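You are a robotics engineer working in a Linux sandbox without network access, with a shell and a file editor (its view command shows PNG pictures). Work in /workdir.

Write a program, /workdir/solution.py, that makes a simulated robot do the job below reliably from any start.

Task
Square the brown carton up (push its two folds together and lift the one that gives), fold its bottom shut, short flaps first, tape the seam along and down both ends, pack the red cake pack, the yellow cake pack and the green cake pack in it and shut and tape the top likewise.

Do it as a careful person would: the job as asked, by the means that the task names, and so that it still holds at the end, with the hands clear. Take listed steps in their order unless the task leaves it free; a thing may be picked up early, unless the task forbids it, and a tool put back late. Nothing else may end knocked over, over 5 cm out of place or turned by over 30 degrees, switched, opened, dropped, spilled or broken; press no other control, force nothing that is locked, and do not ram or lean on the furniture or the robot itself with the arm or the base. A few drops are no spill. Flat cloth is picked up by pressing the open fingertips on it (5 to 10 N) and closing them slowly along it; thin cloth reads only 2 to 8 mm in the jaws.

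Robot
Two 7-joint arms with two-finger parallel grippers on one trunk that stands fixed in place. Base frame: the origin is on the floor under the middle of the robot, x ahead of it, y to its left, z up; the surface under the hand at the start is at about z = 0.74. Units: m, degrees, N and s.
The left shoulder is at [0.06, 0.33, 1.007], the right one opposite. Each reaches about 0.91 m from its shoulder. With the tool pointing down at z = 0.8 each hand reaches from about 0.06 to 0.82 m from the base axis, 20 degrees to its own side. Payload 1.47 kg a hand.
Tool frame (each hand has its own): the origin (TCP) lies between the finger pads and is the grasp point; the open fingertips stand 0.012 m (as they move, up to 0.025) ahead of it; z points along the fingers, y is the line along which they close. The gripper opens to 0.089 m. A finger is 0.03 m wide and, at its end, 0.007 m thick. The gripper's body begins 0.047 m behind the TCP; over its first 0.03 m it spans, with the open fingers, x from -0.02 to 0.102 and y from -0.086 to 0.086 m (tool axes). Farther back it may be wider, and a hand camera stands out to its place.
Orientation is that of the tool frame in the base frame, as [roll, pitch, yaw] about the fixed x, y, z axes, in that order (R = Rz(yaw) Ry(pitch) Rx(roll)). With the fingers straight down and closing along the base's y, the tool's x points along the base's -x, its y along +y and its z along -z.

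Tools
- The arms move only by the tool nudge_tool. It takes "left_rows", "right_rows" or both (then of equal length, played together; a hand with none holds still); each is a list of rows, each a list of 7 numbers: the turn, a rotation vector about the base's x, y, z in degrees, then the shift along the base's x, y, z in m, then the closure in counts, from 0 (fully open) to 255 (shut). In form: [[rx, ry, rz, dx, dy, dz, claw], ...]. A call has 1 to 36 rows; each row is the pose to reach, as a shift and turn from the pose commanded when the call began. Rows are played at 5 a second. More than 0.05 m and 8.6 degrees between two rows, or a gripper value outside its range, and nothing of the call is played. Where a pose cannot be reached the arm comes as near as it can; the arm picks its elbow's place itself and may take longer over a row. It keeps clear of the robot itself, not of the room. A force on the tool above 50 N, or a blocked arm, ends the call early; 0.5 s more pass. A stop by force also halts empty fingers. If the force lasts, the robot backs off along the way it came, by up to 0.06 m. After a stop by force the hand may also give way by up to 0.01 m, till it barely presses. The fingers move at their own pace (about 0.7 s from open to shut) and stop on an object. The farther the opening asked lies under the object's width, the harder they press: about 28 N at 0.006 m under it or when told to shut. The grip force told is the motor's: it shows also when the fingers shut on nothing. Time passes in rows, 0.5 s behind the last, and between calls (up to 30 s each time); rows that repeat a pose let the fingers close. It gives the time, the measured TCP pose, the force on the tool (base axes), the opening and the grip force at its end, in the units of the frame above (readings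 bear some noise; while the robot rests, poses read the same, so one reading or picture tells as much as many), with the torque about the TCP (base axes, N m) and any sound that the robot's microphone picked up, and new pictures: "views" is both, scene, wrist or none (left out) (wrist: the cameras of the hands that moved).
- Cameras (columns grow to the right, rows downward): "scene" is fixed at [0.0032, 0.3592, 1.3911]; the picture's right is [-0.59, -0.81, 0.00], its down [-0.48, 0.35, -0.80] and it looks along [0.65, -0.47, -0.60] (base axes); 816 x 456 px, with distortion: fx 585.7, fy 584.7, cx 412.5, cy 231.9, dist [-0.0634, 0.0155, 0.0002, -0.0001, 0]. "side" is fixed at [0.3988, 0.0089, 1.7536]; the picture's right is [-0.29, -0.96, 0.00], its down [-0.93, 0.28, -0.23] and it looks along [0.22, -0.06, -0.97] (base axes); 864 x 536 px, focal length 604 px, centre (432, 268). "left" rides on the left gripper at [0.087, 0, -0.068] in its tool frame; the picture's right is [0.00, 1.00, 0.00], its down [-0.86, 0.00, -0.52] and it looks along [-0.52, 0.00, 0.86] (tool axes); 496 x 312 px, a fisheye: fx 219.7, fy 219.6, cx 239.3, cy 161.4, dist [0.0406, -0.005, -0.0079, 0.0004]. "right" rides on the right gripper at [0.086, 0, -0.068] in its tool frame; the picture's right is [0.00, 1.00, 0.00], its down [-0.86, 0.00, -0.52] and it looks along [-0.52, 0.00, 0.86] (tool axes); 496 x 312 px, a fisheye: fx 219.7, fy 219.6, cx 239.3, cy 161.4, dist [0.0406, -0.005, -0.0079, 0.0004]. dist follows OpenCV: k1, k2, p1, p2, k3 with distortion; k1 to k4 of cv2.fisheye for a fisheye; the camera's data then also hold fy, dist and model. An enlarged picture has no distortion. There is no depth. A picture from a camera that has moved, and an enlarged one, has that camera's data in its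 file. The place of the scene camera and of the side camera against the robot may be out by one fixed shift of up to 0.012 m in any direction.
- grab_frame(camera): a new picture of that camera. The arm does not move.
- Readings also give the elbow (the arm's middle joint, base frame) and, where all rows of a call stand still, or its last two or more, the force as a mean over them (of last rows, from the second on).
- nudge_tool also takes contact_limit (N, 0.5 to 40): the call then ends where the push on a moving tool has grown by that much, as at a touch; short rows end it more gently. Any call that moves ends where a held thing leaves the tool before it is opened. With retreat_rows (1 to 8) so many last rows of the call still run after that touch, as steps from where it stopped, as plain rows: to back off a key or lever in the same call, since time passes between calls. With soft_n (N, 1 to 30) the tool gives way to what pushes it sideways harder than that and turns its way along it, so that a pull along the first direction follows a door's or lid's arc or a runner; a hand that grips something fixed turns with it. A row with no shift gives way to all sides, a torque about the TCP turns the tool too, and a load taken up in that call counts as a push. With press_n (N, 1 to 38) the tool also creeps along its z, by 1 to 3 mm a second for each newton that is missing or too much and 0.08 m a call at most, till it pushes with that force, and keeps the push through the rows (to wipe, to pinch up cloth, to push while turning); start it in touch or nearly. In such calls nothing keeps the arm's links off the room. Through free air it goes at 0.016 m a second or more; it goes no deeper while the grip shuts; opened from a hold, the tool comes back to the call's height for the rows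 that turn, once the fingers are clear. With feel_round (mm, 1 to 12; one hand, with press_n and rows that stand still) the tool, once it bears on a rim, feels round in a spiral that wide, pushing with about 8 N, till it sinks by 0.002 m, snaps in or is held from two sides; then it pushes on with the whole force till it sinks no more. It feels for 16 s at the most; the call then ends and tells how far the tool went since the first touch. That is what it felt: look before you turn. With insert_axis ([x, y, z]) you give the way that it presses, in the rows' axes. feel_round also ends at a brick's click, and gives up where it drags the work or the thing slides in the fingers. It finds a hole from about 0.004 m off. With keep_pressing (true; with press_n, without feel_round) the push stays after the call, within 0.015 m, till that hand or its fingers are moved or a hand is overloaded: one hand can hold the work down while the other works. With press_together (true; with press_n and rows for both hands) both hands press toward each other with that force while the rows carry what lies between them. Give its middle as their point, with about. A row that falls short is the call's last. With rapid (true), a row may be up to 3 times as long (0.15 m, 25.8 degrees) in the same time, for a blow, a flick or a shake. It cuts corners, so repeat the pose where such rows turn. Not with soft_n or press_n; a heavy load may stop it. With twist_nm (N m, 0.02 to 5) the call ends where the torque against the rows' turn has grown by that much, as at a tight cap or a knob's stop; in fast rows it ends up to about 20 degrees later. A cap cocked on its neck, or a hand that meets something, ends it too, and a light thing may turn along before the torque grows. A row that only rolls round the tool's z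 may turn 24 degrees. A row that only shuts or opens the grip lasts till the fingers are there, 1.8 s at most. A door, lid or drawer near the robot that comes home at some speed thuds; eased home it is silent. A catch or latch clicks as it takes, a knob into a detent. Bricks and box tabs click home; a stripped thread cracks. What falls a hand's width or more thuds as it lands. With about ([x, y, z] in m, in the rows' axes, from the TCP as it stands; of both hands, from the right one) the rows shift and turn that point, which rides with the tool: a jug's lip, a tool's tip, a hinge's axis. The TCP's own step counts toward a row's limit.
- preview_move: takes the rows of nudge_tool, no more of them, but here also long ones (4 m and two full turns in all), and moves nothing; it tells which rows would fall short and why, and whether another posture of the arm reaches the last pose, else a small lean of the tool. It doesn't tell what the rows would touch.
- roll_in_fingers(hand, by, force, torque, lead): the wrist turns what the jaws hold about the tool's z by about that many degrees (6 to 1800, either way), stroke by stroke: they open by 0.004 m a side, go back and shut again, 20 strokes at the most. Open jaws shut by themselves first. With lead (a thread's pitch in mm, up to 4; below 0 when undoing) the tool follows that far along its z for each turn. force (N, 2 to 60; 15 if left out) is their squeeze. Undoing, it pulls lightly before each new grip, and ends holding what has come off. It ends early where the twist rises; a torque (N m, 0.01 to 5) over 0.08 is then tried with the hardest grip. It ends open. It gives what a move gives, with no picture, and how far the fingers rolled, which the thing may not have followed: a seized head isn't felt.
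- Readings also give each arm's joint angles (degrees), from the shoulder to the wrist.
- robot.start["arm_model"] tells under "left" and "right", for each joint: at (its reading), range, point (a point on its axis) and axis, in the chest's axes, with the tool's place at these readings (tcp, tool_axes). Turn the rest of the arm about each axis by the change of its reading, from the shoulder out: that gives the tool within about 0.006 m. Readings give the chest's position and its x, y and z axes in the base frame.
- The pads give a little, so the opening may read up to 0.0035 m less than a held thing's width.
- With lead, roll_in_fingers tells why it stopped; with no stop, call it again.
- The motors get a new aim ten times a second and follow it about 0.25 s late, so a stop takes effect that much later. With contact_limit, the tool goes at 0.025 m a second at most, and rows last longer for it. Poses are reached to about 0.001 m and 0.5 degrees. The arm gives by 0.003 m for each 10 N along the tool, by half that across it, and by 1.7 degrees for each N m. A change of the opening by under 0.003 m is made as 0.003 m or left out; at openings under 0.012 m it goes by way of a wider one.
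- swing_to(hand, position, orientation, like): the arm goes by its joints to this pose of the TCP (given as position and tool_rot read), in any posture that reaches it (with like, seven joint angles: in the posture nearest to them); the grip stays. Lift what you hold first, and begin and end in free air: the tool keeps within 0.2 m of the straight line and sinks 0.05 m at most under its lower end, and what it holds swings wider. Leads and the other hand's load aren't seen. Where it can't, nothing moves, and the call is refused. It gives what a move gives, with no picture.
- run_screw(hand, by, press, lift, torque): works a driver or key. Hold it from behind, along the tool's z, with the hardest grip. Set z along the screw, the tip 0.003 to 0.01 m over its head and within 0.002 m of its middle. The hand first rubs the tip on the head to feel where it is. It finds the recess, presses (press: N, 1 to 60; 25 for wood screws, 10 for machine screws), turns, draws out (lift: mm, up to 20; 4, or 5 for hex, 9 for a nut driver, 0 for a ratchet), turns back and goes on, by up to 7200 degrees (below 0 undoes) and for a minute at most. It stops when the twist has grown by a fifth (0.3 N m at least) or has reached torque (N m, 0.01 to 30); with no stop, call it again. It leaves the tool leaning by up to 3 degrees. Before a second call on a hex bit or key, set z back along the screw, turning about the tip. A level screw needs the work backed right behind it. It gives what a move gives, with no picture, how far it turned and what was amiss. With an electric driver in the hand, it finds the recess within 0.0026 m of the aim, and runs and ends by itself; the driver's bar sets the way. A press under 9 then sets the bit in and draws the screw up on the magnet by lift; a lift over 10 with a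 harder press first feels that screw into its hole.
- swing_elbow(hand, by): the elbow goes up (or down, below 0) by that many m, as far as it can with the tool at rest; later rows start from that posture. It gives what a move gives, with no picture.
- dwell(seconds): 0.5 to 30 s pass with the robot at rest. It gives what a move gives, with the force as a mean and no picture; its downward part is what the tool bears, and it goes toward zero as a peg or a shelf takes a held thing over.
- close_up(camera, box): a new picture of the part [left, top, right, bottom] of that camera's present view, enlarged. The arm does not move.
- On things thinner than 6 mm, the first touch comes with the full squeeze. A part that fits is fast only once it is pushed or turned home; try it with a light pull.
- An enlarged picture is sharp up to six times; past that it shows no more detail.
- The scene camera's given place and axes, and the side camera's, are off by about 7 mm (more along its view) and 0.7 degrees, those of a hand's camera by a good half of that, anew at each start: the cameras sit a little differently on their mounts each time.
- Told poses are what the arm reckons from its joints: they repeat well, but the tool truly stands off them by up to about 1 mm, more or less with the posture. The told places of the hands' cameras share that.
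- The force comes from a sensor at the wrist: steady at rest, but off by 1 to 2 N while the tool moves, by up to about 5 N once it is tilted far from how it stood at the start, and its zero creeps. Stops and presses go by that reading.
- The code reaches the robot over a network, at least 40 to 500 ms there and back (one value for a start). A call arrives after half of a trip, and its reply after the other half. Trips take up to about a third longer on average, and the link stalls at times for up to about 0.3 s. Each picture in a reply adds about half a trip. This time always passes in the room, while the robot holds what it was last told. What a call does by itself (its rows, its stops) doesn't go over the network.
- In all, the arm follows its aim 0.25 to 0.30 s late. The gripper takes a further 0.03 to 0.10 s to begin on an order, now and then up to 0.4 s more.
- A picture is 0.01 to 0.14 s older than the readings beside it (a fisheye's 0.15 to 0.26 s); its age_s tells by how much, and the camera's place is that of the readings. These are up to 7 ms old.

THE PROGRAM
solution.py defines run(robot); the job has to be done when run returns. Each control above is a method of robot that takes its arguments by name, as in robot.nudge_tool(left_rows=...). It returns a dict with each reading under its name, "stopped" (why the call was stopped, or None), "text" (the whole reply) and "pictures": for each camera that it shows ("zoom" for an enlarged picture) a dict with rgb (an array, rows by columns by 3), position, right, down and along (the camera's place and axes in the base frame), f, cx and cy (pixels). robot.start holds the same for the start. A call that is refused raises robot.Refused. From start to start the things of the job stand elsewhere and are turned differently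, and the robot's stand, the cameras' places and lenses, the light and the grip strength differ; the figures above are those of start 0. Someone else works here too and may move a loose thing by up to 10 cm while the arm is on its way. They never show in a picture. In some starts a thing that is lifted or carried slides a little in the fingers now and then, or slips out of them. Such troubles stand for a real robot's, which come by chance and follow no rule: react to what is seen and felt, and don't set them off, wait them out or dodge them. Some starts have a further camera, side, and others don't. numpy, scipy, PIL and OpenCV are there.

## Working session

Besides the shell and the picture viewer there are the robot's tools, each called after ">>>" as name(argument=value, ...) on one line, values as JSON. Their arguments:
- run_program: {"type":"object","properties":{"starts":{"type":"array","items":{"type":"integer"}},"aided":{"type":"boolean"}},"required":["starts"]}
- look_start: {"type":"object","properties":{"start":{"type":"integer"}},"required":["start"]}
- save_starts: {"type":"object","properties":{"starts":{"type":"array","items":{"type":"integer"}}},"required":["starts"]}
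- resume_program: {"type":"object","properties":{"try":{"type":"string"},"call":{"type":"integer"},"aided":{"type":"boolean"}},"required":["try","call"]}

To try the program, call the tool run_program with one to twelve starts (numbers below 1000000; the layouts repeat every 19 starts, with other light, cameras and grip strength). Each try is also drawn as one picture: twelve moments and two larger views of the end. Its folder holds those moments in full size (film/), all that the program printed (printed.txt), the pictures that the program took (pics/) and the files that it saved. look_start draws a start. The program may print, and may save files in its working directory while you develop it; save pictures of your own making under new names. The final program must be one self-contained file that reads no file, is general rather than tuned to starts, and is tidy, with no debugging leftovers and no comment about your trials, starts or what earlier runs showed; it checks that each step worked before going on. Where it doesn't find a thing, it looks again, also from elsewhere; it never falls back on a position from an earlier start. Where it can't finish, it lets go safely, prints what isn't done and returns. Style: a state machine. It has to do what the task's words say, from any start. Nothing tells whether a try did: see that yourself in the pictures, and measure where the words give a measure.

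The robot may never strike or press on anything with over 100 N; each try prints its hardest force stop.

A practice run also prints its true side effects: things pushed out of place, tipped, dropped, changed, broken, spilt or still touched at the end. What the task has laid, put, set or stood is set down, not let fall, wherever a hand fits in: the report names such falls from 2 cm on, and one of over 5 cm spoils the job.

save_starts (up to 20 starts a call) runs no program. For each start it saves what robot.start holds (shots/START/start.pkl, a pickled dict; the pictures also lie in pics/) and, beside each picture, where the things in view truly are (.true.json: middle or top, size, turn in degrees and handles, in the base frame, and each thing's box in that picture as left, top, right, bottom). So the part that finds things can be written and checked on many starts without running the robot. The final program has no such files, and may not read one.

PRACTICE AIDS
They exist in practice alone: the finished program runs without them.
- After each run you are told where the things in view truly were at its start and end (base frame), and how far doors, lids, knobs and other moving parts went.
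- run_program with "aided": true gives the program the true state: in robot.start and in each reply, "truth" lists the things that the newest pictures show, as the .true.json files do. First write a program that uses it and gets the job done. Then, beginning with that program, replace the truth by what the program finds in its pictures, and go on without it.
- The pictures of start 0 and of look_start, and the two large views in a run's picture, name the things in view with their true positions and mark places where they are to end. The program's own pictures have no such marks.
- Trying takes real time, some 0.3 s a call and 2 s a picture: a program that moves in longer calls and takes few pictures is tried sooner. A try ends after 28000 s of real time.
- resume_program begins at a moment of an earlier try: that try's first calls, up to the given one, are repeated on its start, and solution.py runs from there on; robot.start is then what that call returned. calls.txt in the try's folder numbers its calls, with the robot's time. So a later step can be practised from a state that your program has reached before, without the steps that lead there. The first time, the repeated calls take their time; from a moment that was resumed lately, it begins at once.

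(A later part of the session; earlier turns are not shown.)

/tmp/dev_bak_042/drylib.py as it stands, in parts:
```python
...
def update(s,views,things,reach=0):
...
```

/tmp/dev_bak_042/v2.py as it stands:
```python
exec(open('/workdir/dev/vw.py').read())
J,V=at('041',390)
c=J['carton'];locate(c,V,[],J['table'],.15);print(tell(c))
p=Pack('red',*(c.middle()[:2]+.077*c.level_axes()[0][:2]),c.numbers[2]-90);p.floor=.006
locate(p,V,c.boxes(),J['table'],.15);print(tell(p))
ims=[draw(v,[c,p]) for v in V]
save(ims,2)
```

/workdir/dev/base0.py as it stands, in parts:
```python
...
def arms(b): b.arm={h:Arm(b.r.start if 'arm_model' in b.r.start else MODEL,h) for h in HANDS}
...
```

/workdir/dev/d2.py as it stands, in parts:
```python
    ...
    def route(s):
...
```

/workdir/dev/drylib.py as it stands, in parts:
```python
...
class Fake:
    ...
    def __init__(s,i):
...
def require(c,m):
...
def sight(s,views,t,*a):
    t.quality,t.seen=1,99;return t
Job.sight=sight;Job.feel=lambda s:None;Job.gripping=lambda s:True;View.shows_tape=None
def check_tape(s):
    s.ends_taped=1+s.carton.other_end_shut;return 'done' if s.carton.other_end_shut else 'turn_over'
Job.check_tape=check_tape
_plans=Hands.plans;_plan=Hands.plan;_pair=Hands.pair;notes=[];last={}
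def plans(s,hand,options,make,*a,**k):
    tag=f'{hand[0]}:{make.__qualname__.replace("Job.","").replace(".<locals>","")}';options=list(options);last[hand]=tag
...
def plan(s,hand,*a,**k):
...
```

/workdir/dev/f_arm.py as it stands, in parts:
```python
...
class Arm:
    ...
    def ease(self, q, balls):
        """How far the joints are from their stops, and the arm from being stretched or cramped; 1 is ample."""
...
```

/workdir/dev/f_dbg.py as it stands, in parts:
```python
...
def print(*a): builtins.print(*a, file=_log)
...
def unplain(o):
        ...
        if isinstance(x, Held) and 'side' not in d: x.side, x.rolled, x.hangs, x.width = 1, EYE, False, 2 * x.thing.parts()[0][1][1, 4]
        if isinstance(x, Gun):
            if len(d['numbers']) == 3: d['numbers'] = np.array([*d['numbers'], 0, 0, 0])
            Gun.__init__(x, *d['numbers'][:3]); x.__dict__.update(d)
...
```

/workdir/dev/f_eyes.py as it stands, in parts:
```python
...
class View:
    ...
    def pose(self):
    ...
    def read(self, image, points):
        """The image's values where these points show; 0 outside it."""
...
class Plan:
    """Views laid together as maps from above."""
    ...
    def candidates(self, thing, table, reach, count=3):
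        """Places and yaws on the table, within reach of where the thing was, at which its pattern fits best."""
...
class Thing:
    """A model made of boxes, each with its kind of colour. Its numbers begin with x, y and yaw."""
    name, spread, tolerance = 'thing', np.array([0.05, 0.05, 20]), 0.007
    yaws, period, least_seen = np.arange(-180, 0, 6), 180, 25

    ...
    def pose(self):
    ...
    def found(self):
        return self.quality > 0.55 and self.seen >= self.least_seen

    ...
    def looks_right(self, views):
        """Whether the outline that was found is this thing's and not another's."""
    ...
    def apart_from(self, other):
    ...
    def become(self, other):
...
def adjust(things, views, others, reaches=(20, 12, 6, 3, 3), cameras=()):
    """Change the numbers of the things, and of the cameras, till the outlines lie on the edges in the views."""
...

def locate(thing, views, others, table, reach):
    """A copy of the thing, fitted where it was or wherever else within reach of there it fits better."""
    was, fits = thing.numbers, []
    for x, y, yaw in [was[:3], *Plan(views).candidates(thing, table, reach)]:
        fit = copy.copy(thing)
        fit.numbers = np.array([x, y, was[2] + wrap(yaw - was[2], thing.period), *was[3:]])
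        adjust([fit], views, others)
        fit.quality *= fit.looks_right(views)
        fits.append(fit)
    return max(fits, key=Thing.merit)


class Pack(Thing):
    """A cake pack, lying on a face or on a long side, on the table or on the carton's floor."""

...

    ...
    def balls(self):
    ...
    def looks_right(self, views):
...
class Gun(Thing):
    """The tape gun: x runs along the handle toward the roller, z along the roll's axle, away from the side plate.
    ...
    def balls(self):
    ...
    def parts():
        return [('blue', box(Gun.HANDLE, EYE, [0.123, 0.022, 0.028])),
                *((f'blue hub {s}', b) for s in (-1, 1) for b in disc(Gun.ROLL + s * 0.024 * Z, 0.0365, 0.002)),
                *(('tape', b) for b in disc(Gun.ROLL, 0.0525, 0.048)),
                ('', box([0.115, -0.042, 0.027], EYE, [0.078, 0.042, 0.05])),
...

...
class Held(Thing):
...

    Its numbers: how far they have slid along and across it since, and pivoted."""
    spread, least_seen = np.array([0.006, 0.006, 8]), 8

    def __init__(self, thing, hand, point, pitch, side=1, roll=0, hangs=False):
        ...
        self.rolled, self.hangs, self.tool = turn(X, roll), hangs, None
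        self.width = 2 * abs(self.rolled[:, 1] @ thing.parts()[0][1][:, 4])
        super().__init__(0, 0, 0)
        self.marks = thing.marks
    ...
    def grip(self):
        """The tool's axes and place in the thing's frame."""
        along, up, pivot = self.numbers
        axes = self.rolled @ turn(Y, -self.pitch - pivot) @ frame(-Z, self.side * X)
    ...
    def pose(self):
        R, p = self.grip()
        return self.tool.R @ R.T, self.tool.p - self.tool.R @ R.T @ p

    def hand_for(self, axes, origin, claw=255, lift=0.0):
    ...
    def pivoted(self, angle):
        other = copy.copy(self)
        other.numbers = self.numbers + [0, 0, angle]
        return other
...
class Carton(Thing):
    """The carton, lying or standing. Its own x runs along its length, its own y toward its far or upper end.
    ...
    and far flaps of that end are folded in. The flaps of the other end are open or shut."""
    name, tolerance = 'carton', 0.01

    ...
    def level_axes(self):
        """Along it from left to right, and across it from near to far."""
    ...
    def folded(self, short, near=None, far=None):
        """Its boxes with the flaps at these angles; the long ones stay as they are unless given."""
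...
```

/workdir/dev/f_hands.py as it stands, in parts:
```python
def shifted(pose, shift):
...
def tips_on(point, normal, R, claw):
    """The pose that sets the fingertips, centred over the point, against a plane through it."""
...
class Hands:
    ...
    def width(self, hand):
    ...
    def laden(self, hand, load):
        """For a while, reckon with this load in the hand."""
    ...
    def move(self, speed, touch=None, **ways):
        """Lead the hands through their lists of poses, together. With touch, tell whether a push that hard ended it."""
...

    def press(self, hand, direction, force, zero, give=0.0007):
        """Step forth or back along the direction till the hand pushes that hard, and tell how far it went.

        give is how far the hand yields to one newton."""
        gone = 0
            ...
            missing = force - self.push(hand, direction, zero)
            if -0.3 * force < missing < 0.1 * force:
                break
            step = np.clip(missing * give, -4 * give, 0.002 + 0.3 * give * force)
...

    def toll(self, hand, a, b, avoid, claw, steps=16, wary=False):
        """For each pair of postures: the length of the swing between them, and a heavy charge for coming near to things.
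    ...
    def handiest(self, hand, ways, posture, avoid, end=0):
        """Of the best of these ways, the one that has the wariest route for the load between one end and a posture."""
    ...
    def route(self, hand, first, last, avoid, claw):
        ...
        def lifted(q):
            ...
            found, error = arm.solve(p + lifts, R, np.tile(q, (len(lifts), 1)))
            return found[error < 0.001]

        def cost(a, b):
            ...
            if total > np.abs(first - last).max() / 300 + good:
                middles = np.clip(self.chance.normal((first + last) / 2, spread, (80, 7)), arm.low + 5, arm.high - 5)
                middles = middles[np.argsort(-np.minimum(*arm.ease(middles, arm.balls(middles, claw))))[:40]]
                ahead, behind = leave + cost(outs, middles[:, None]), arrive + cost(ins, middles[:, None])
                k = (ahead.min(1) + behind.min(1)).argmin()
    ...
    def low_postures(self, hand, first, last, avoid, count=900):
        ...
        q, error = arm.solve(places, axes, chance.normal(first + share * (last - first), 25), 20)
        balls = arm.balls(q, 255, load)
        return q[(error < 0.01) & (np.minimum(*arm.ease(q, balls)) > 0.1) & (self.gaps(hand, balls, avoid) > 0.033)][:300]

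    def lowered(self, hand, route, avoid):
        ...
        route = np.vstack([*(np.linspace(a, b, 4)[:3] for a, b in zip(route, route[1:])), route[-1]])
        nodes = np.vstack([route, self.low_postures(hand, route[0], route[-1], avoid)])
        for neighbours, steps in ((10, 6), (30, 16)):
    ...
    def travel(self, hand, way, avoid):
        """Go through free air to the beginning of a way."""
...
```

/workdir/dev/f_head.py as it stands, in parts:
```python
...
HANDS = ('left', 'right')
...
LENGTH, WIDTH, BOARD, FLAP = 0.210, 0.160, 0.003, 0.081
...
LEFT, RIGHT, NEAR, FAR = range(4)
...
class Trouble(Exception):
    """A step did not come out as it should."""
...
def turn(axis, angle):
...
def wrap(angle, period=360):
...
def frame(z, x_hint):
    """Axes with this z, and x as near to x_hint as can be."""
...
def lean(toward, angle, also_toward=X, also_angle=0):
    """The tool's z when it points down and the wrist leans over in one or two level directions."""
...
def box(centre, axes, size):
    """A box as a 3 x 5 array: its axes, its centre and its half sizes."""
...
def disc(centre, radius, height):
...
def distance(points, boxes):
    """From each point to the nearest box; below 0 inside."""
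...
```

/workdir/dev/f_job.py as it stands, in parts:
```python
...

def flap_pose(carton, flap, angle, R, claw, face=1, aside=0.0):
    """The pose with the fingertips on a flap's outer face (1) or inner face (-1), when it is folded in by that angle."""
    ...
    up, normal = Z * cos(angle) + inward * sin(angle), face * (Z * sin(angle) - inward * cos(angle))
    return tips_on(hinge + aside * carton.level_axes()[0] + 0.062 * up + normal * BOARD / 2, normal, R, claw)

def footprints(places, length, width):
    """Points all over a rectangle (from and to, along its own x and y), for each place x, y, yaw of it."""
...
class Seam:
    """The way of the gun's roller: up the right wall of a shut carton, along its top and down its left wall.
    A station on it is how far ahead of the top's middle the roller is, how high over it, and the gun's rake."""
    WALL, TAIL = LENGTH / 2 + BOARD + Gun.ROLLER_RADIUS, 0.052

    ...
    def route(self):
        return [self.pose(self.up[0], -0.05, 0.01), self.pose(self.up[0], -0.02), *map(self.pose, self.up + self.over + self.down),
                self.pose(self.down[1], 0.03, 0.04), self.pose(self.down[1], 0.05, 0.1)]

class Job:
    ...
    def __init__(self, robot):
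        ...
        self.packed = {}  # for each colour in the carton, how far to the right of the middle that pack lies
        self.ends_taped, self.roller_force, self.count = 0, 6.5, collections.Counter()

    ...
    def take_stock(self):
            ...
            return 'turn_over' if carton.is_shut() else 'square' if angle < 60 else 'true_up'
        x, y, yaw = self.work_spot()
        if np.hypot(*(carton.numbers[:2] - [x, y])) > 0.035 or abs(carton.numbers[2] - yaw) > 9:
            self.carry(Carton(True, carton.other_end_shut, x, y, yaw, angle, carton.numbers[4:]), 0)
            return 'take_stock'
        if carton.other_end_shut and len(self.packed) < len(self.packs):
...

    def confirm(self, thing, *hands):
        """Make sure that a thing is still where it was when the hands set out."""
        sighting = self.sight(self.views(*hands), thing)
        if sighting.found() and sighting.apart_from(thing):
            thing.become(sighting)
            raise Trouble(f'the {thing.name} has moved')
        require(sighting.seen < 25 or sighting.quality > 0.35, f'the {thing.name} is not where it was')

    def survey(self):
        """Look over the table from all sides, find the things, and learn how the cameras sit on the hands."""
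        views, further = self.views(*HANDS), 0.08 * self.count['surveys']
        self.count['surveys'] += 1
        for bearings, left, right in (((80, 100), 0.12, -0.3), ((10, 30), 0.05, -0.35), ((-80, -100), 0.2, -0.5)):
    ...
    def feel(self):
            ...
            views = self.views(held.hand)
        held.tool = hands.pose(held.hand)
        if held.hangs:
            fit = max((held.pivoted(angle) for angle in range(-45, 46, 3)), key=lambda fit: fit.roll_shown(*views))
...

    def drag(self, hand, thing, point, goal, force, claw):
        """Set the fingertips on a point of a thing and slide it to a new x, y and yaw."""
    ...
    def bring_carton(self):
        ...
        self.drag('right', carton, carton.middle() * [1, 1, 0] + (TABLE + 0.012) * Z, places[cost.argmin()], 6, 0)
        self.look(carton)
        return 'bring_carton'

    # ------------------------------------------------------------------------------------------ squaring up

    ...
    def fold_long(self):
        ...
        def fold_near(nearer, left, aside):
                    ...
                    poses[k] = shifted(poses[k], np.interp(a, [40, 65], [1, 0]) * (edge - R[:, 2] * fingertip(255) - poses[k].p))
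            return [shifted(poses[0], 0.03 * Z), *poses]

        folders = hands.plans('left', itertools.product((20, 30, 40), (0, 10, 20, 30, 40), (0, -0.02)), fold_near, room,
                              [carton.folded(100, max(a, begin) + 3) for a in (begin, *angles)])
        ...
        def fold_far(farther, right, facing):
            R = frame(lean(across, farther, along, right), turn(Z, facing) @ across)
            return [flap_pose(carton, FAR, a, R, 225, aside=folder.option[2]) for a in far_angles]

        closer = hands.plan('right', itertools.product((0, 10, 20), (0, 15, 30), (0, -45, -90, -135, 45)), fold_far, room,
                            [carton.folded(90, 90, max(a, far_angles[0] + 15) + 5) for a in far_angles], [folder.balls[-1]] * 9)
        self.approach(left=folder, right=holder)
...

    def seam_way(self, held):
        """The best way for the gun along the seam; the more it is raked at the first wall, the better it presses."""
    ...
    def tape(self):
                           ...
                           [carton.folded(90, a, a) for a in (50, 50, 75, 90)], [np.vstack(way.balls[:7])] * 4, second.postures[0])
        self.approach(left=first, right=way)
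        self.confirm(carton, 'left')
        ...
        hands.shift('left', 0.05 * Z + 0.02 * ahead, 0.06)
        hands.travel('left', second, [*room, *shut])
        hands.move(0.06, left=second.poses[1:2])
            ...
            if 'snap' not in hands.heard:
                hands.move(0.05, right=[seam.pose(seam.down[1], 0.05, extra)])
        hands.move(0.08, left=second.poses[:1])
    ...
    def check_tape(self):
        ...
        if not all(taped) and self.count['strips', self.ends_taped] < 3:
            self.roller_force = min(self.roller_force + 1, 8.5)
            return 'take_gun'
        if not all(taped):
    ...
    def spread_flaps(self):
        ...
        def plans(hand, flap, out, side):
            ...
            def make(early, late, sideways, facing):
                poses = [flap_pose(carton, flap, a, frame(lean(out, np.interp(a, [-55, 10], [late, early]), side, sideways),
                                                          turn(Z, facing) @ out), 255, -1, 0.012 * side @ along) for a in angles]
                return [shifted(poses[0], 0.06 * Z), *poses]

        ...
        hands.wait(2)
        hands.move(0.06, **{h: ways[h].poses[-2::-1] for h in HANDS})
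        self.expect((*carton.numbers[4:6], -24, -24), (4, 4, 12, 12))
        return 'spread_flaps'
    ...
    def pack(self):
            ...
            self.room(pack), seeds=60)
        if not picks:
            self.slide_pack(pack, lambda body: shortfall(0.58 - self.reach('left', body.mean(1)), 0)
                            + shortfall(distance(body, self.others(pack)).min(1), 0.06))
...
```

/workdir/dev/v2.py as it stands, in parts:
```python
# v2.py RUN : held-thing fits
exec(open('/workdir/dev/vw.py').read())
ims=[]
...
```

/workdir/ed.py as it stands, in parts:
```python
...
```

```bash
cd /workdir && cp -r dev dev_bak_050 && cat > /tmp/e1.py <<'EOF'
import sys; sys.path.insert(0,'/workdir')
from ed import *
# 1 route
sub('f_hands','''    def toll(self, hand, a, b,''','''    def airy(self, hand, postures, avoid, claw, ends, wanted):
        """Which postures keep the arm as far from all things as wanted, or else as far as it is at these ends of its way."""
        gaps = self.gaps(hand, self.arms[hand].balls(np.vstack([*ends, postures]), claw, self.load[hand]), avoid)
        return gaps[len(ends):] > min([wanted, *(gaps[:len(ends)] - 0.003)])

    def toll(self, hand, a, b,''')
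sub('f_hands','''            return found[error < 0.001]
''','''            return found[(error < 0.001) & self.airy(hand, found, avoid, claw, [q], 0.04)]
''')
sub('f_hands','''(80, 7)), arm.low + 5, arm.high - 5)
                middles = middles[np.argsort(-np.minimum(*arm.ease(middles, arm.balls(middles, claw))))[:40]]
''','''(150, 7)), arm.low + 5, arm.high - 5)
                middles = np.vstack([outs[0], middles[self.airy(hand, middles, avoid, claw, [], 0.045)]])
                middles = middles[np.argsort(-np.minimum(*arm.ease(middles, arm.balls(middles, claw))))[:40]]
''')
sub('f_hands','''        balls = arm.balls(q, 255, load)
        return q[(error < 0.01) & (np.minimum(*arm.ease(q, balls)) > 0.1) & (self.gaps(hand, balls, avoid) > 0.033)][:300]
''','''        easy = np.minimum(*arm.ease(q, arm.balls(q, 255))) > 0.1
        return q[(error < 0.01) & easy & self.airy(hand, q, avoid, 255, [], 0.033)][:300]
''')
sub('f_hands','''        nodes = np.vstack([route, self.low_postures''','''        route = route[self.airy(hand, route, avoid, 255, route[[0, -1]], 0.02)]
        nodes = np.vstack([route, self.low_postures''')
# 2 pry
sub('f_hands','''    def press(self, hand, direction, force, zero, give=0.0007):
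        """Step forth or back along the direction till the hand pushes that hard, and tell how far it went.

        give is how far the hand yields to one newton."""''','''    def press(self, hand, direction, force, zero, give=0.0007, widest=1.0):
        """Step forth or back along the direction till the hand pushes that hard, and tell how far it went.

        give is how far the hand yields to one newton. It goes no farther once its jaws are pried wider than widest."""''')
sub('f_hands','''            if -0.3 * force < missing < 0.1 * force:
''','''            if -0.3 * force < missing < (0.1 if self.width(hand) < widest else 0.4) * force:
''')
# 3 held
sub('f_eyes','''    Its numbers: how far they have slid along and across it since, and pivoted."""
    spread, least_seen = np.array([0.006, 0.006, 8]), 8
''','''    Its numbers: how far they have slid along and across it since, and pivoted, and how far it seems to lie aside."""
    spread, least_seen, least_quality = np.array([0.006, 0.006, 8, 0.0015]), 8, 0.42
''')
sub('f_eyes','super().__init__(0, 0, 0)','super().__init__(0, 0, 0, 0)')
sub('f_eyes','along, up, pivot = self.numbers','along, up, pivot, _ = self.numbers')
sub('f_eyes','''self.tool.p - self.tool.R @ R.T @ p
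''','''self.tool.p + self.tool.R @ (self.numbers[3] * Y - R.T @ p)
''')
sub('f_eyes','self.numbers + [0, 0, angle]','self.numbers + [0, 0, angle, 0]')
sub('f_eyes','yaws, period, least_seen = np.arange(-180, 0, 6), 180, 25','yaws, period, least_seen, least_quality = np.arange(-180, 0, 6), 180, 25, 0.55')
sub('f_eyes','self.quality > 0.55 and','self.quality > self.least_quality and')
sub('f_eyes',"('blue', box(Gun.HANDLE, EYE, [0.123, 0.022, 0.028]))","('blue', box(Gun.HANDLE + 0.0025 * X, EYE, [0.128, 0.022, 0.028]))")
sub('f_eyes','s * 0.024 * Z, 0.0365','s * 0.0248 * Z, 0.0365')
sub('f_eyes','disc(Gun.ROLL, 0.0525, 0.048)','disc(Gun.ROLL, 0.053, 0.0496)')
sub('f_dbg',"        if isinstance(x, Gun):\n","        if isinstance(x, Held) and len(d['numbers']) == 3: d['numbers'] = np.array([*d['numbers'], 0])\n        if isinstance(x, Gun):\n")
# 7 locate
between('f_eyes','def locate(','class Pack(','''def locate(thing, views, others, table, reach):
    """A copy of the thing, fitted where it was or wherever else within reach of there it fits better."""
    was, fits = thing.numbers, []
    for x, y, yaw in [was[:3], *Plan(views).candidates(thing, table, reach)]:
        fit = copy.copy(thing)
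        fit.numbers = guess = np.array([x, y, was[2] + wrap(yaw - was[2], thing.period), *was[3:]])
        adjust([fit], views, others)
        stayed = all(abs(drift) < most for drift, most in zip(fit.numbers - guess, (0.1, 0.1, 35, 30)))
        fit.quality *= stayed and fit.looks_right(views)
        fits.append(fit)
    return max(fits, key=Thing.merit)


''')
sub('f_eyes',"name, tolerance = 'carton', 0.01","name, tolerance, period = 'carton', 0.01, 360")
between('f_job','    def confirm(','    def survey(','''    def confirm(self, thing, *hands):
        """Make sure that a thing is still where it was when the hands set out."""
        views, unmoved = self.views(*hands), copy.copy(thing)
        unmoved.spread = np.array([0.002, 0.002, 1, *thing.spread[3:]])
        adjust([unmoved], views, self.others(thing), (6, 3, 3))
        sighting = self.sight(views, thing)
        if sighting.found() and sighting.apart_from(thing) and sighting.quality > unmoved.quality + 0.1:
            thing.become(sighting)
            raise Trouble(f'the {thing.name} has moved')
        require(unmoved.seen < 25 or max(sighting.quality, unmoved.quality) > 0.35, f'the {thing.name} is not where it was')

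''')
EOF
python3 /tmp/e1.py && cat dev/v2.py | head -30; cat go.py | head -40; grep -n "has moved\|not where it was" runs/050*/*/log.txt runs/048*/*/log.txt 2>/dev/null | head -30; ls; cat ov.sh
```

```text
# v2.py RUN : held-thing fits
exec(open('/workdir/dev/vw.py').read())
ims=[]
for run in sys.argv[1:]:
  for x in shots(run):
    J,V=opened(x);h=J['held']
    if h and list(x['n'])==[h.hand] and x['state'] in('tape','return_gun') and len(ims)<6:
        P=x['pictures'][h.hand];v=V[0]
        A=v.told_axes;Rc=np.column_stack([[0,1,0],[-.857,0,-.515],[-.515,0,.857]]);R=A@Rc.T;h.tool=Pose(P['position']-R@[.086,0,-.068],R,255)
        f=h.pivoted(0);adjust([f],V,[],(16,10,5,3,3));print(run,x['n'],h.numbers,f.numbers,f.quality,f.seen)
        ims.append(draw(v,[f],(),2)[:420,200:800])
save(ims,3)
#!/usr/bin/env python3
"""go.py [RUN:STATE[:k]] [-sSTATE[:skip]]  -> solution.py with the shim; prints the call to resume from"""
import sys,glob,pickle,zlib,base64,os,py_compile
def load(run):
    out=[]
    with open(glob.glob(f'/workdir/runs/{run}*')[0]+'/dump.pkl','rb') as f:
        while True:
            try: out.append(pickle.load(f))
            except EOFError: return out
if __name__=='__main__':
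    s=''.join(open(f'/workdir/dev/f_{f}.py').read() for f in 'head eyes arm hands job dbg'.split());stop={}
    for a in sys.argv[1:]:
        if a.startswith('-s'): n,*k=a[2:].split(':');stop[n]=int(k[0]) if k else 0
        elif a.startswith('-x'): s+=open(f'/workdir/dev/{a[2:]}.py').read()
        else:
            run,state,*k=a.split(':');d=[x for x in load(run) if x['kind']=='state' and x['state']==state][int(k[0]) if k else 0]
            if len(k)>1: d['state']=k[1]
            s+='SNAP=%r\n'%base64.b64encode(zlib.compress(pickle.dumps(d)));print('resume',os.path.basename(glob.glob(f'/workdir/runs/{run}*')[0]),'call',d['n'])
    open('/workdir/solution.py','w').write(s+f'STOP={stop}\n');py_compile.compile('/workdir/solution.py',doraise=True)
__pycache__
cam.py
dev
dev_bak_050
ed.py
go.py
last.sh
lg.sh
lg2.sh
mk.sh
mont.py
ov.sh
pics
runs
shots
solution.py
start0
v
#!/bin/bash
# ov.sh RUN : overview of states and troubles for each start
for d in /workdir/runs/$1*; do echo "--- $(basename $d)"; python3 - $d/log.txt <<'P'
import sys,re
out=''
for l in open(sys.argv[1]):
    m=re.match(r'== (\w+) call (\d+) t=(\d+) cpu=(\d+)',l)
    if m: out+=(f' {m[1]}@{m[2]}' if m[1]!='end' else f' END t={m[3]} cpu={m[4]}')
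    elif l.startswith('taped'):
        if '0' in l: out+=' '+l.strip().replace(' ','')
    elif not l.startswith(' '): out+='\n  !! '+l.strip()[:200]+'\n'
for a,b in (('survey','sv'),('make_room','mr'),('bring_carton','bc'),('square','sq'),('true_up','tu'),('turn_over','to'),('fold_short','fs'),('fold_long','fl'),('take_gun','tg'),('return_gun','rg'),('check_tape','ct'),('spread_flaps','sf'),('check_packs','cp'),('push_pack','pp'),('take_stock','ts')): out=out.replace(' '+a+'@',' '+b)
print(out.replace('@',''))
P
done
```

```bash
cd /workdir && for f in runs/048*/log.txt runs/050*/log.txt; do grep -B4 "has moved\|not where it was" $f | grep -v "^      \[" | cut -c1-210 | sed "s|^|$(echo $f | cut -d/ -f2 | cut -c1-12) |" | grep -v plan; done | grep -v -- "--" | cut -c1-200 | grep -v " true " | head -60; cat dev/vw.py
```

```text
048_start1    fit Carton[ 0.59  -0.112][-71.3  87.4  65.5  65.4 -32.3 -27.8] q0.81/248
048_start1 fold_long: the carton has moved
048_start6    fit green[  0.75    0.116 -98.462] q0.33/34
048_start6 pack: the green pack is not where it was
050_start11    fit Carton[ 0.453 -0.099][-74.7  87.7  79.6  86.7  53.7  55.7] q0.97/102
050_start11 tape: the carton has moved
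050_start12 == bring_carton call 47 t=70 cpu=15
050_start12    fit Carton[ 0.521 -0.168][-90.1   2.    0.    0.    0.    0. ] q0.89/49
050_start12 bring_carton: the carton has moved
050_start12    fit Carton[ 0.521 -0.19 ][-89.1  90.1  -1.7   0.2  -0.4  -0.8] q0.76/53
050_start12 true_up: the carton has moved
050_start8    fit Carton[ 0.24  -0.266][-171.5  147.     0.2   -0.5   -0.5   -0.3] q0.73/203
050_start8 true_up: the carton has moved
050_start8    fit Carton[ 0.495 -0.168][-261.    85.4   -0.4    0.3    0.1   -1.5] q0.75/55
050_start8 true_up: the carton has moved
050_start9    fit Carton[ 0.448 -0.117][-55.4  87.5  65.4  63.8 -27.4 -27.3] q0.76/271
050_start9 fold_long: the carton has moved
"""offline access to the views of a run: V(run) -> list of dicts with .views (View objects), job state"""
import pickle,sys,time,json,glob,os
for f in ('f_head','f_eyes','f_arm','f_hands','f_job'): exec(compile(open(f'/workdir/dev/{f}.py').read(),f,'exec'))
_d=open('/workdir/dev/f_dbg.py').read();exec(_d[_d.index('def plain'):_d.index('class Spy')]);exec(_d[_d.index('def tell'):_d.index('def snapshot')])
sys.path.insert(0,'/workdir');from go import load
np.set_printoptions(precision=3,suppress=True,linewidth=170)
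_p=open('/workdir/dev/p0.py').read();exec(_p[_p.index('def draw'):])
def shots(run):
    d=glob.glob(f'/workdir/runs/{run}*')[0];files=[f for f in sorted(glob.glob(d+'/pics/*.png'),key=lambda f:int(os.path.basename(f).split('_')[0])) if not os.path.basename(f).startswith('000')]
    out=[];state=None;files=files[-sum(len(x['pictures']) for x in load(run) if x['kind']=='views'):]
    for x in load(run):
        if x['kind']=='state': state=x['state'];continue
        x['state']=state;x['files']={h:files.pop(0) for h in x['pictures']};out.append(x)
    return out
def opened(x):
    J=unplain(x['job'][0]);V=[View({**p,'rgb':cv2.imread(x['files'][h])[...,::-1].copy()},J['cameras'][h],x['balls']) for h,p in x['pictures'].items()]
    return J,V
def at(run,n): return opened([x for x in shots(run) if n in x['n'].values()][0])
```

```bash
cd /workdir && cat > dev/v4.py <<'EOF'
# v4.py RUN.. : confirm statistics
exec(open('/workdir/dev/vw.py').read())
for run in sys.argv[1:]:
  prev=None;L=open(glob.glob(f'/workdir/runs/{run}*')[0]+'/log.txt').read().split('\n')
  for x in shots(run):
    st=x['state'];second=prev==st;prev=st
    if not (st in('square','push_pack') or (second and st in('true_up','fold_short','fold_long','spread_flaps','tape')) or (not second and st in('turn_over','bring_carton'))): continue
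    if st=='tape' and list(x['n'])!=['left']: continue
    J,V=opened(x);t=J['carton'];j=Job.__new__(Job);j.__dict__.update(J)
    if j.held: j.held.thing={q.name:q for q in (j.gun,*j.packs)}[j.held.thing.name]
    u=copy.copy(t);u.spread=np.array([.002,.002,1,*t.spread[3:]]);adjust([u],V,j.others(t),(6,3,3));s=j.sight(V,t)
    moved=s.found() and s.apart_from(t) and s.quality>u.quality+.1;lost=not(u.seen<25 or max(s.quality,u.quality)>.35)
    if moved or lost or (s.found() and s.apart_from(t)) or u.quality<.5: print(run,st,list(x['n'].values()),'MOVED'*int(moved),'LOST'*int(lost),f'u{u.quality:.2f}/{u.seen} s{s.quality:.2f}/{s.seen}',(s.numbers-t.numbers)[:4],flush=True)
EOF
(python3 dev/v4.py 048_start1 050_start11 050_start7 > /tmp/a.txt &  python3 dev/v4.py 050_start12 050_start8 050_start9 > /tmp/b.txt; wait); cat /tmp/a.txt /tmp/b.txt; python3 dev/v2.py 050_start18 050_start15 | cut -c1-150
```

```text
048_start1 spread_flaps [387, 388] MOVED  u0.11/393 s0.86/358 [0.075 0.016 1.757 0.598]
048_start1 fold_long [621, 622]   u0.80/245 s0.81/248 [ 0.012 -0.002  3.108  0.16 ]
050_start11 spread_flaps [627, 628] MOVED  u0.18/365 s0.68/348 [-0.051 -0.011  0.742 -0.185]
050_start11 tape [1060] MOVED  u0.84/103 s0.97/102 [-0.001 -0.012 -0.622 -1.011]
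050_start7 spread_flaps [402, 403]   u0.79/355 s0.81/354 [ 0.013  0.004  3.567 -0.135]
050_start12 bring_carton [50] MOVED  u0.62/51 s0.89/49 [ 0.001  0.013 -0.055  0.   ]
050_start12 true_up [97]   u0.75/58 s0.76/53 [ 0.    -0.012  1.062  4.494]
050_start12 spread_flaps [395, 396] MOVED  u0.14/400 s0.84/366 [0.074 0.019 0.551 0.148]
050_start8 true_up [145]   u0.70/61 s0.76/57 [  0.003  -0.032 180.387   5.054]
050_start9 spread_flaps [384, 385]   u0.78/366 s0.78/366 [-0.011 -0.001  2.297  0.42 ]
050_start9 fold_long [570, 571] MOVED  u0.26/261 s0.76/271 [-0.023  0.006 20.843  1.012]
050_start18 {'right': 263} [0. 0. 0. 0.] [ 0.002  0.002 -1.119  0.002] 0.813953488372093 81
050_start18 {'right': 278} [ 0.001  0.001 -0.076  0.   ] [0.001 0.004 3.409 0.002] 0.7752808988764045 84
050_start18 {'right': 357} [ 0.001  0.001 -0.076  0.   ] [-0.003  0.004  1.645  0.001] 0.8235294117647058 80
050_start18 {'right': 400} [0. 0. 0. 0.] [ 0.003  0.001 -1.204  0.002] 0.8023255813953488 81
050_start18 {'right': 436} [0. 0. 0. 0.] [ 0.002  0.001 -1.629  0.002] 0.8023255813953488 81
050_start18 {'right': 472} [0. 0. 0. 0.] [ 0.003  0.002 -1.098  0.002] 0.8255813953488372 81
```

```bash
cd /workdir && cat > /tmp/e2.py <<'EOF'
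import sys; sys.path.insert(0,'/workdir')
from ed import *
between('f_job','    def confirm(','    def survey(','''    def confirm(self, thing, *hands):
        """Make sure that a thing is still where it was when the hands set out."""
        views, nearby = self.views(*hands), copy.copy(thing)
        nearby.spread = np.array([0.002, 0.002, 1, *thing.spread[3:]])
        adjust([nearby], views, self.others(thing), (6, 3, 3))
        sighting = self.sight(views, thing)
        if sighting.quality < nearby.quality + 0.1:
            sighting.numbers, sighting.quality, sighting.seen = nearby.numbers, nearby.quality, nearby.seen
        if sighting.found() and sighting.apart_from(thing):
            thing.become(sighting)
            raise Trouble(f'the {thing.name} has moved')
        require(sighting.seen < 25 or sighting.quality > 0.35, f'the {thing.name} is not where it was')

''')
# flap_pose radius
sub('f_job','def flap_pose(carton, flap, angle, R, claw, face=1, aside=0.0):','def flap_pose(carton, flap, angle, R, claw, face=1, aside=0.0, radius=0.062):')
sub('f_job','+ 0.062 * up + normal','+ radius * up + normal')
# 6 spread
sub('f_job','255, -1, 0.012 * side @ along) for a in angles]\n                return [shifted(poses[0], 0.06 * Z), *poses]','255, -1, 0.012 * side @ along, 0.05) for a in angles]\n                return [shifted(poses[0], 0.07 * Z), *poses]')
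sub('f_job','''        hands.move(0.06, **{h: ways[h].poses[-2::-1] for h in HANDS})
''','''        hands.move(0.06, **{h: [shifted(hands.aim[h], 0.08 * Z)] for h in HANDS})
''')
sub('f_job','''        self.look(carton)
        if carton.numbers[6:].max() < -15''','''        self.look(carton)
        if self.astray():
            return 'take_stock'
        if carton.numbers[6:].max() < -15''')
sub('f_job','''        x, y, yaw = self.work_spot()
        if np.hypot(*(carton.numbers[:2] - [x, y])) > 0.035 or abs(carton.numbers[2] - yaw) > 9:
            self.carry(Carton(True, carton.other_end_shut, x, y, yaw, angle, carton.numbers[4:]), 0)
''','''        if self.astray():
            self.carry(Carton(True, carton.other_end_shut, *self.work_spot(), angle, carton.numbers[4:]), 0)
''')
sub('f_job','''    def drag(self, hand,''','''    def astray(self):
        """Whether the standing carton is off its spot. The more trouble there has been, the less is allowed."""
        x, y, yaw = (self.carton.numbers[:3] - self.work_spot()) * min(self.hands.effort, 2)
        return np.hypot(x, y) > 0.036 or abs(yaw) > 10

    def drag(self, hand,''')
# 5 fold_long
sub('f_job',"return [shifted(poses[0], 0.03 * Z), *poses]\n\n        folders","return [shifted(poses[0], 0.03 * Z if by_edge else -0.03 * across), *poses]\n\n        folders")
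sub('f_job','''            return [flap_pose(carton, FAR, a, R, 225, aside=folder.option[2]) for a in far_angles]
''','''            poses = [flap_pose(carton, FAR, a, R, 225, aside=folder.option[2]) for a in far_angles]
            return [shifted(poses[0], 0.03 * across), *poses]
''')
sub('f_job','''                            [carton.folded(90, 90, max(a, far_angles[0] + 15) + 5) for a in far_angles], [folder.balls[-1]] * 9)''','''                            [carton.folded(90, 90, max(a, far_angles[0] + 15) + 5) for a in (-90, *far_angles)],
                            [folder.balls[-1]] * 10)''')
# 4 tear off, 2 lay
sub('f_job','self.pose(self.down[1], 0.03, 0.04), self.pose(self.down[1], 0.05, 0.1)]','self.pose(self.down[1], 0.02, 0.04), self.pose(self.down[1], 0.025, 0.1)]')
between('f_job','    def seam_way(','        self.approach(left=first, right=way)','''    def taping_ways(self, held):
        """The seam, the gun's way along it, and the left hand's ways to hold the flaps: first astride, then beside it.

        The more the gun is raked at the first wall, the better it presses."""
        hands, carton = self.hands, self.carton
        across, room, shut = carton.level_axes()[1], self.room(carton, self.gun), carton.folded(90, 90, 90)

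        def pin(s, toward, tilt, facing):
            out = turn(Z, toward) @ seam.ahead
            R = frame(lean(out, tilt), turn(Z, facing) @ out)
            return [tips_on(seam.point(s, z) + (0.05 + z / 3) * across, Z, R, 225) for z in (0.04, 0.004, 0)]

        def straddle(s, tilt, side):
            R = frame(lean(seam.ahead, tilt), side * seam.ahead)
            return [tips_on(seam.point(s, z), Z, R, claw) for z, claw in ((0.1, 0), (0.05, 20), (0.02, 95), (0, 95))]

        ways = hands.plans('right', [(112,), (100,), (88,)], lambda rake: Seam(carton, held, rake).route(), room, seeds=80)
        for way in sorted(ways, key=lambda way: -way.score - 0.03 * way.option[0])[:4]:
            seam = Seam(carton, held, *way.option)
            with contextlib.suppress(Trouble):
                second = hands.plan('left', itertools.product((-0.03, 0, 0.03, 0.06, 0.08), (-25, -40, -55, -70, -90),
                                                              (25, 38, 50, 60), (0, 180)),
                                    pin, room, [shut] * 3, [np.vstack(way.balls[6:])] * 3)
                first = hands.plan('left', itertools.product((0.06, 0.075), (25, 35, 45), (-1, 1)), straddle, room,
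                                   [carton.folded(90, a, a) for a in (50, 50, 75, 90)], [np.vstack(way.balls[:7])] * 4,
                                   second.postures[0])
                return seam, way, first, second
        raise Trouble('the arms have no clear way along the seam')

    def take_gun(self):
        """Take the gun in a posture from which it can be carried low to the carton."""
        hands, held = self.hands, self.firm_grip()
        self.look(self.carton)
        require(self.carton.numbers[6:].min() > 25, 'a long flap stands up again')
        self.look(self.gun, ['right'], (60, 90, 120, 150))
        ways = self.gun_grasps()
        with hands.laden('right', held.balls()):
            way = hands.handiest('right', ways, self.taping_ways(held)[1].postures[0], self.room(self.gun), -1)
        self.pick_up(held, way, 255)
        return 'tape'

    def lay(self, seam, stations, inward, zero):
        """Roll the tape on from the first of these stations to the last, and once more if it is not heard to unroll."""
        hands, widest = self.hands, seam.gun.squeezed + 0.0006
        for again in (True, False):
            hands.heard = ''
            hands.press('right', inward, seam.FORCE, zero, seam.give(stations[0], inward), widest)
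            for last, station in zip(stations, stations[1:]):
                give = seam.give(station, inward)
                depth = (hands.aim['right'].p - seam.pose(last).p) @ inward + seam.FORCE * (give - seam.give(last, inward))
                hands.move(0.035, right=[shifted(seam.pose(station), depth * inward)])
                hands.press('right', inward, seam.FORCE, zero, give, widest)
            if 'rip' in hands.heard or not again:
                return
            hands.move(0.05, right=[shifted(seam.pose(station), -0.004 * inward) for station in stations[::-1]])
            self.feel()

    def tape(self):
        """One strip: up the right wall, along the seam and down the left wall, while the left hand holds the flaps."""
        hands, carton = self.hands, self.carton
        self.feel()
        seam, way, first, second = self.taping_ways(self.held)
        ahead = seam.ahead
''')
sub('f_job',"hands.travel('left', second, [*room, *shut])","hands.travel('left', second, [*self.room(carton), *carton.folded(90, 90, 90)])")
sub('f_job','seam.pose(seam.down[1], 0.05, extra)','seam.pose(seam.down[1], 0.025, extra)')
sub('f_job','WALL, TAIL = LENGTH / 2 + BOARD + Gun.ROLLER_RADIUS, 0.052','WALL, TAIL, FORCE = LENGTH / 2 + BOARD + Gun.ROLLER_RADIUS, 0.052, 6.5')
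sub('f_job','self.ends_taped, self.roller_force, self.count = 0, 6.5, collections.Counter()','self.ends_taped, self.count = 0, collections.Counter()')
sub('f_job','            self.roller_force = min(self.roller_force + 1, 8.5)\n','')
sub('f_job',"        held.tool = hands.pose(held.hand)\n        if held.hangs:","        held.tool, held.squeezed = hands.pose(held.hand), hands.width(held.hand)\n        if held.hangs:")
sub('f_eyes',"        self.width = 2 * abs(","        self.width = self.squeezed = 2 * abs(")
# 8 pack
sub('f_job','''        if not picks:
            self.slide_pack''','''        span, self.count['grasps', pack.colour] = pack.size[1] / 2 + 0.026, self.count['grasps', pack.colour] + 1
        gap = distance(footprints([pack.numbers], (-0.035, 0.035), (-span, span)), self.others(pack)).min()
        if not picks or gap < 0.004 * self.count['grasps', pack.colour]:
            self.slide_pack''')
EOF
python3 /tmp/e2.py && cat dev/dry.py && sed -n 1,200p runs/050_start13*/log.txt | grep -n "w0.02" | sed -n 1,30p | cut -c1-140
```

```text
exec(open('/workdir/dev/drylib.py').read())
for i in [int(a) for a in sys.argv[1:] if a[0]!='-'] or range(19):
    t0=time.time();r,j=setup(i)
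    state='make_room';spot=None
    try:
        while state not in (UNTIL,'done'):
            if V: print('  ',state,'t=%.0f'%r.t,j.carton.numbers[:4])
            if state=='square': flat=j.carton.numbers[:3].copy()
            if state=='fold_short': spot=j.carton.numbers[:3].copy()
            was=state;state=getattr(j,state)()
            if r.err>.002: notes.append(f'{was} err{r.err:.3f}')
            r.err=0
    except Trouble as e: notes.append(f'STOP in {state}: {e}')
    print(i,'slides',j.count['slides'],'drags',j.count['drags'],'flat',flat,'spot',spot,'t=%.0f swung=%.0f cpu=%.0f'%(r.t,r.swung,time.time()-t0),'; '.join(notes),flush=True)
193:      [238] nudge t=386 R[ 0.601 -0.588  0.77 ] F[-0.4 -0.2 -2.2] w0.0220 g28 
194:      [239] nudge t=388 R[ 0.601 -0.588  0.815] F[-1.  -0.2 -6.6] w0.0220 g28 
```

```bash
cd /workdir && sed -i 's/^Hands.press=.*/Hands.press=lambda s,h,d,f,z,*a:0.004/' dev/drylib.py && export OMP_NUM_THREADS=1 OPENBLAS_NUM_THREADS=1 && (timeout 560 python3 dev/dry.py 0 7 14 > /tmp/a.txt 2>&1 & timeout 560 python3 dev/dry.py 18 10 8 > /tmp/b.txt 2>&1; wait); cat /tmp/a.txt /tmp/b.txt | cut -c1-600
```

```text
Traceback (most recent call last):
  File "/workdir/dev/dry.py", line 10, in <module>
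    was=state;state=getattr(j,state)()
                    ~~~~~~~~~~~~~~~~^^
  File "f_job", line 477, in bring_carton
  File "f_job", line 430, in drag
  File "f_job", line 292, in confirm
  File "f_eyes", line 278, in adjust
  File "f_eyes", line 271, in misses
ValueError: need at least one array to concatenate
Traceback (most recent call last):
  File "/workdir/dev/dry.py", line 10, in <module>
    was=state;state=getattr(j,state)()
                    ~~~~~~~~~~~~~~~~^^
  File "f_job", line 458, in make_room
  File "f_job", line 448, in slide_pack
  File "f_job", line 430, in drag
  File "f_job", line 292, in confirm
  File "f_eyes", line 278, in adjust
  File "f_eyes", line 271, in misses
ValueError: need at least one array to concatenate
```

```bash
cd /workdir && sed -i 's/^Job.sight=sight;/Job.sight=sight;Job.confirm=lambda s,*a:None;/' dev/drylib.py && export OMP_NUM_THREADS=1 OPENBLAS_NUM_THREADS=1 && (timeout 560 python3 dev/dry.py 0 7 14 > /tmp/a.txt 2>&1 & timeout 560 python3 dev/dry.py 18 10 8 > /tmp/b.txt 2>&1; wait); cat /tmp/a.txt /tmp/b.txt | cut -c1-600
```

```text
0 slides 0 drags 1 flat [  0.49  -0.12 -85.  ] spot [  0.48  -0.13 -72.  ] t=870 swung=7093 cpu=36 
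7 slides 1 drags 1 flat [  0.52  -0.12 -85.  ] spot [  0.52  -0.13 -72.  ] t=882 swung=7430 cpu=42 
14 slides 0 drags 1 flat [  0.58  -0.06 -85.  ] spot [  0.58  -0.12 -72.  ] t=171 swung=1397 cpu=5 r:fold_long.fold_far NONE; STOP in fold_long: the right arm has no clear way for the next move
18 slides 1 drags 1 flat [  0.58  -0.17 -85.  ] spot [  0.58  -0.17 -72.  ] t=177 swung=1492 cpu=6 r:fold_long.fold_far NONE; STOP in fold_long: the right arm has no clear way for the next move
10 slides 2 drags 1 flat [  0.46  -0.12 -85.  ] spot [  0.46  -0.12 -72.  ] t=891 swung=7497 cpu=38 l:carry.make c0.2; l:pack.<lambda> c0.2
8 slides 2 drags 1 flat [  0.49  -0.12 -85.  ] spot [  0.49  -0.12 -72.  ] t=891 swung=7272 cpu=40 l:carry.make c0.2; l:pack.<lambda> r-0.1
```

```bash
cd /workdir && export OMP_NUM_THREADS=1 OPENBLAS_NUM_THREADS=1 && python3 dev/dry.py 14 -x -v 2>&1 | tail -12 | cut -c1-250; cat dev/explain.py | head -30
```

```text
     r:fold_short.<genexpr>.<lambda> (20, 30, 0, 0) [1.1 1.5 1.5 1.5] [ 139.  -35. -124.   84.   -8.   78.   84.]
     gap 0.058
   fold_long t=166 [  0.58  -0.12 -72.    90.  ]
     gap 0.203
     l:fold_long.fold_near (40, 40, -0.02) [1.21 1.5  1.5  1.5 ] [-30.  30.  91. 117. -88.  44. -65.]
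     r:fold_long.hold (8, 0, 1, 0.045) [0.64 1.5  1.42 1.5 ] [ 36.  29. -27.  71.  21.  84.  -9.]
     gap 0.029
     r:fold_long.fold_far
       ? (0, 30, -90) -9.44 k0 ik [-166.  -57.  172.   33.   37.   93.   83.]
       ? (0, 30, -45) -10.14 k0 ik [ 3. 62. 35. 29. -0. 91. 44.]
       ? (0, 15, 0) -10.26 k0 ik [13. 60. 19. 24. -1. 94.  4.]
14 slides 0 drags 1 flat [  0.58  -0.06 -85.  ] spot [  0.58  -0.12 -72.  ] t=171 swung=1397 cpu=7 r:fold_long.fold_far NONE; STOP in fold_long: the right arm has no clear way for the next move
BALLS=['tipA','tipA','tipB','tipB','fing','fing','knuck','knuck','link','link','b68','b68','b98','b98','b130','b130','c68','c170','c210','c250','dark','cam','stalk']
def explain(s,hand,options,make,avoid,near=None,beside=None,seeds=24,top=3,out=print):
    arm,options=s.arms[hand],list(options);ways=[make(*o) for o in options]
    starts=np.array([s.joints(hand),*arm.seeds[:seeds]])
    owner,q=np.repeat(np.arange(len(ways)),len(starts)),np.tile(starts,(len(ways),1))
    names=BALLS+['load']*len(s.load[hand])+['w1','fore1','fore2','fore3','wrist','upper','elbow']
    worst=np.full(len(q),9.);why=np.array(['']*len(q),object);q0=None
    def note(m,txt):
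        for i in np.flatnonzero(m<worst): worst[i]=m[i];why[i]=txt(i)
    for k,poses in enumerate(zip(*ways)):
        q,error=arm.solve(np.array([x.p for x in poses])[owner],np.array([x.R for x in poses])[owner],q,8 if k else 25)
        if q0 is None: q0=q.copy()
        balls=arm.balls(q,poses[0].claw,s.load[hand])
        for j,b in enumerate(avoid):
            g=distance(balls[...,:3],[b])-balls[...,3];g[:,:FINGERS]+=.02
            note(g.min(1)/.03,lambda i:f'k{k} {names[g[i].argmin()]}-avoid{j}@{b[:,3].round(2)}')
        if near:
            for j,b in enumerate(near[k]):
                g=distance(balls[...,:3],[b])-balls[...,3]+.012;g[:,:FINGERS]=1
                note(g.min(1)/.03,lambda i:f'k{k} {names[g[i].argmin()]}-near{j}')
        if beside:
            g=ball_gap(balls,beside[k]);note(g.min(1)/.03,lambda i:f'k{k} {names[g[i].argmin()]}-beside{(np.linalg.norm(beside[k][:,:3]-balls[i,g[i].argmin(),:3],axis=1)-beside[k][:,3]).argmin()}')
        wrist,elbow=balls[:,-3,:3],balls[:,-1,:3]
        J=np.array([*(q-arm.low).T,*(arm.high-q).T,np.abs(q[:,5])+5]);note((J.min(0)-3)/20,lambda i:f'k{k} joint{J[:,i].argmin()}')
        E=np.array([0.649-np.linalg.norm(wrist-arm.shoulder,axis=1),elbow[:,0]+.04,elbow[:,2]-1.04]);note(E.min(0)/.04,lambda i:f'k{k} '+('reach','elbow x','elbow z')[E[:,i].argmin()])
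        note(1.5-error/.001,lambda i:f'k{k} ik')
    seen=set()
    for i in np.argsort(-worst):
        if owner[i] not in seen:
            seen.add(owner[i]);out('       ?',options[owner[i]],'%.2f'%worst[i],why[i],q0[i].round(0))
```

```bash
cd /workdir && cat > /tmp/e3.py <<'EOF'
import sys; sys.path.insert(0,'/workdir')
from ed import *
sub('f_job',"return [shifted(poses[0], 0.03 * across), *poses]","return [shifted(poses[0], np.interp(far_angles[0], [-45, -15], [0.027, 0.008]) * across), *poses]")
sub('f_job',"itertools.product((0, 10, 20), (0, 15, 30), (0, -45, -90, -135, 45)), fold_far","itertools.product((-10, 0, 10, 20), (0, 15, 30, 45), (0, -45, -90, -135, 45)), fold_far")
# make the dry run's spread flaps realistic
sub('drylib',"Job.check_tape=check_tape","Job.check_tape=check_tape\n_expect=Job.expect\nJob.expect=lambda s,f,g:_expect(s,[-30 if a==-24 else a for a in f],g)")
EOF
python3 /tmp/e3.py; export OMP_NUM_THREADS=1 OPENBLAS_NUM_THREADS=1 && (timeout 570 python3 dev/dry.py 14 1 2 3 4 5 6 9 > /tmp/a.txt 2>&1 & timeout 570 python3 dev/dry.py 18 11 12 13 15 16 17 > /tmp/b.txt 2>&1; wait); cat /tmp/a.txt /tmp/b.txt | cut -c1-600
```

```text
14 slides 1 drags 1 flat [  0.58  -0.06 -85.  ] spot [  0.58  -0.12 -72.  ] t=872 swung=7154 cpu=35 l:pack.<lambda> NONE
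1 slides 0 drags 0 flat [   0.53   -0.09 -103.54] spot [  0.48  -0.12 -72.  ] t=855 swung=7134 cpu=37 
2 slides 0 drags 1 flat [  0.46  -0.08 -85.  ] spot [  0.46  -0.12 -72.  ] t=891 swung=7884 cpu=41 
3 slides 2 drags 0 flat [   0.48   -0.18 -103.55] spot [  0.46  -0.12 -72.  ] t=858 swung=6821 cpu=39 pair l:spread_flaps.plans.make 0.2; l:pack.<lambda> NONE; l:pack.<lambda> NONE
4 slides 1 drags 1 flat [  0.53  -0.12 -85.  ] spot [  0.53  -0.12 -72.  ] t=883 swung=7384 cpu=34 
5 slides 0 drags 1 flat [  0.46  -0.09 -85.  ] spot [  0.46  -0.12 -72.  ] t=863 swung=7129 cpu=34 l:carry.make c0.2
6 slides 0 drags 1 flat [  0.56  -0.09 -90.  ] spot [  0.54  -0.12 -72.  ] t=862 swung=7273 cpu=41 r:square.<lambda> c0.2; l:pack.<lambda> r0.1
9 slides 0 drags 1 flat [  0.49  -0.12 -85.  ] spot [  0.48  -0.12 -72.  ] t=882 swung=7457 cpu=40 turn_over err0.067
18 slides 1 drags 1 flat [  0.58  -0.17 -85.  ] spot [  0.58  -0.17 -72.  ] t=867 swung=7398 cpu=35 tape err0.052; l:pack.<lambda> r0.0; l:push_pack.push r-0.0; pair l:push_pack.push -0.0
11 slides 2 drags 1 flat [  0.46  -0.12 -85.  ] spot [  0.46  -0.12 -72.  ] t=886 swung=7295 cpu=40 l:carry.make c0.2; l:pack.<lambda> NONE
12 slides 1 drags 0 flat [  0.52  -0.17 -90.22] spot [  0.46  -0.12 -72.  ] t=876 swung=7407 cpu=35 
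13 slides 1 drags 1 flat [  0.53  -0.18 -80.  ] spot [  0.53  -0.19 -72.  ] t=890 swung=7392 cpu=40 l:pack.<lambda> r0.2; l:push_pack.push r0.2; pair l:push_pack.push 0.2; l:pack.<lambda> NONE
15 slides 2 drags 1 flat [  0.49  -0.15 -85.  ] spot [  0.48  -0.16 -72.  ] t=883 swung=7109 cpu=42 l:pack.<lambda> NONE
16 slides 0 drags 1 flat [  0.49  -0.12 -85.  ] spot [  0.48  -0.12 -72.  ] t=878 swung=7585 cpu=41 
17 slides 0 drags 1 flat [  0.4   -0.09 -85.  ] spot [  0.46  -0.13 -72.  ] t=888 swung=7706 cpu=34 r:carry.make c0.2; r:push_pack.back c0.1; pair l:push_pack.push 0.1
```

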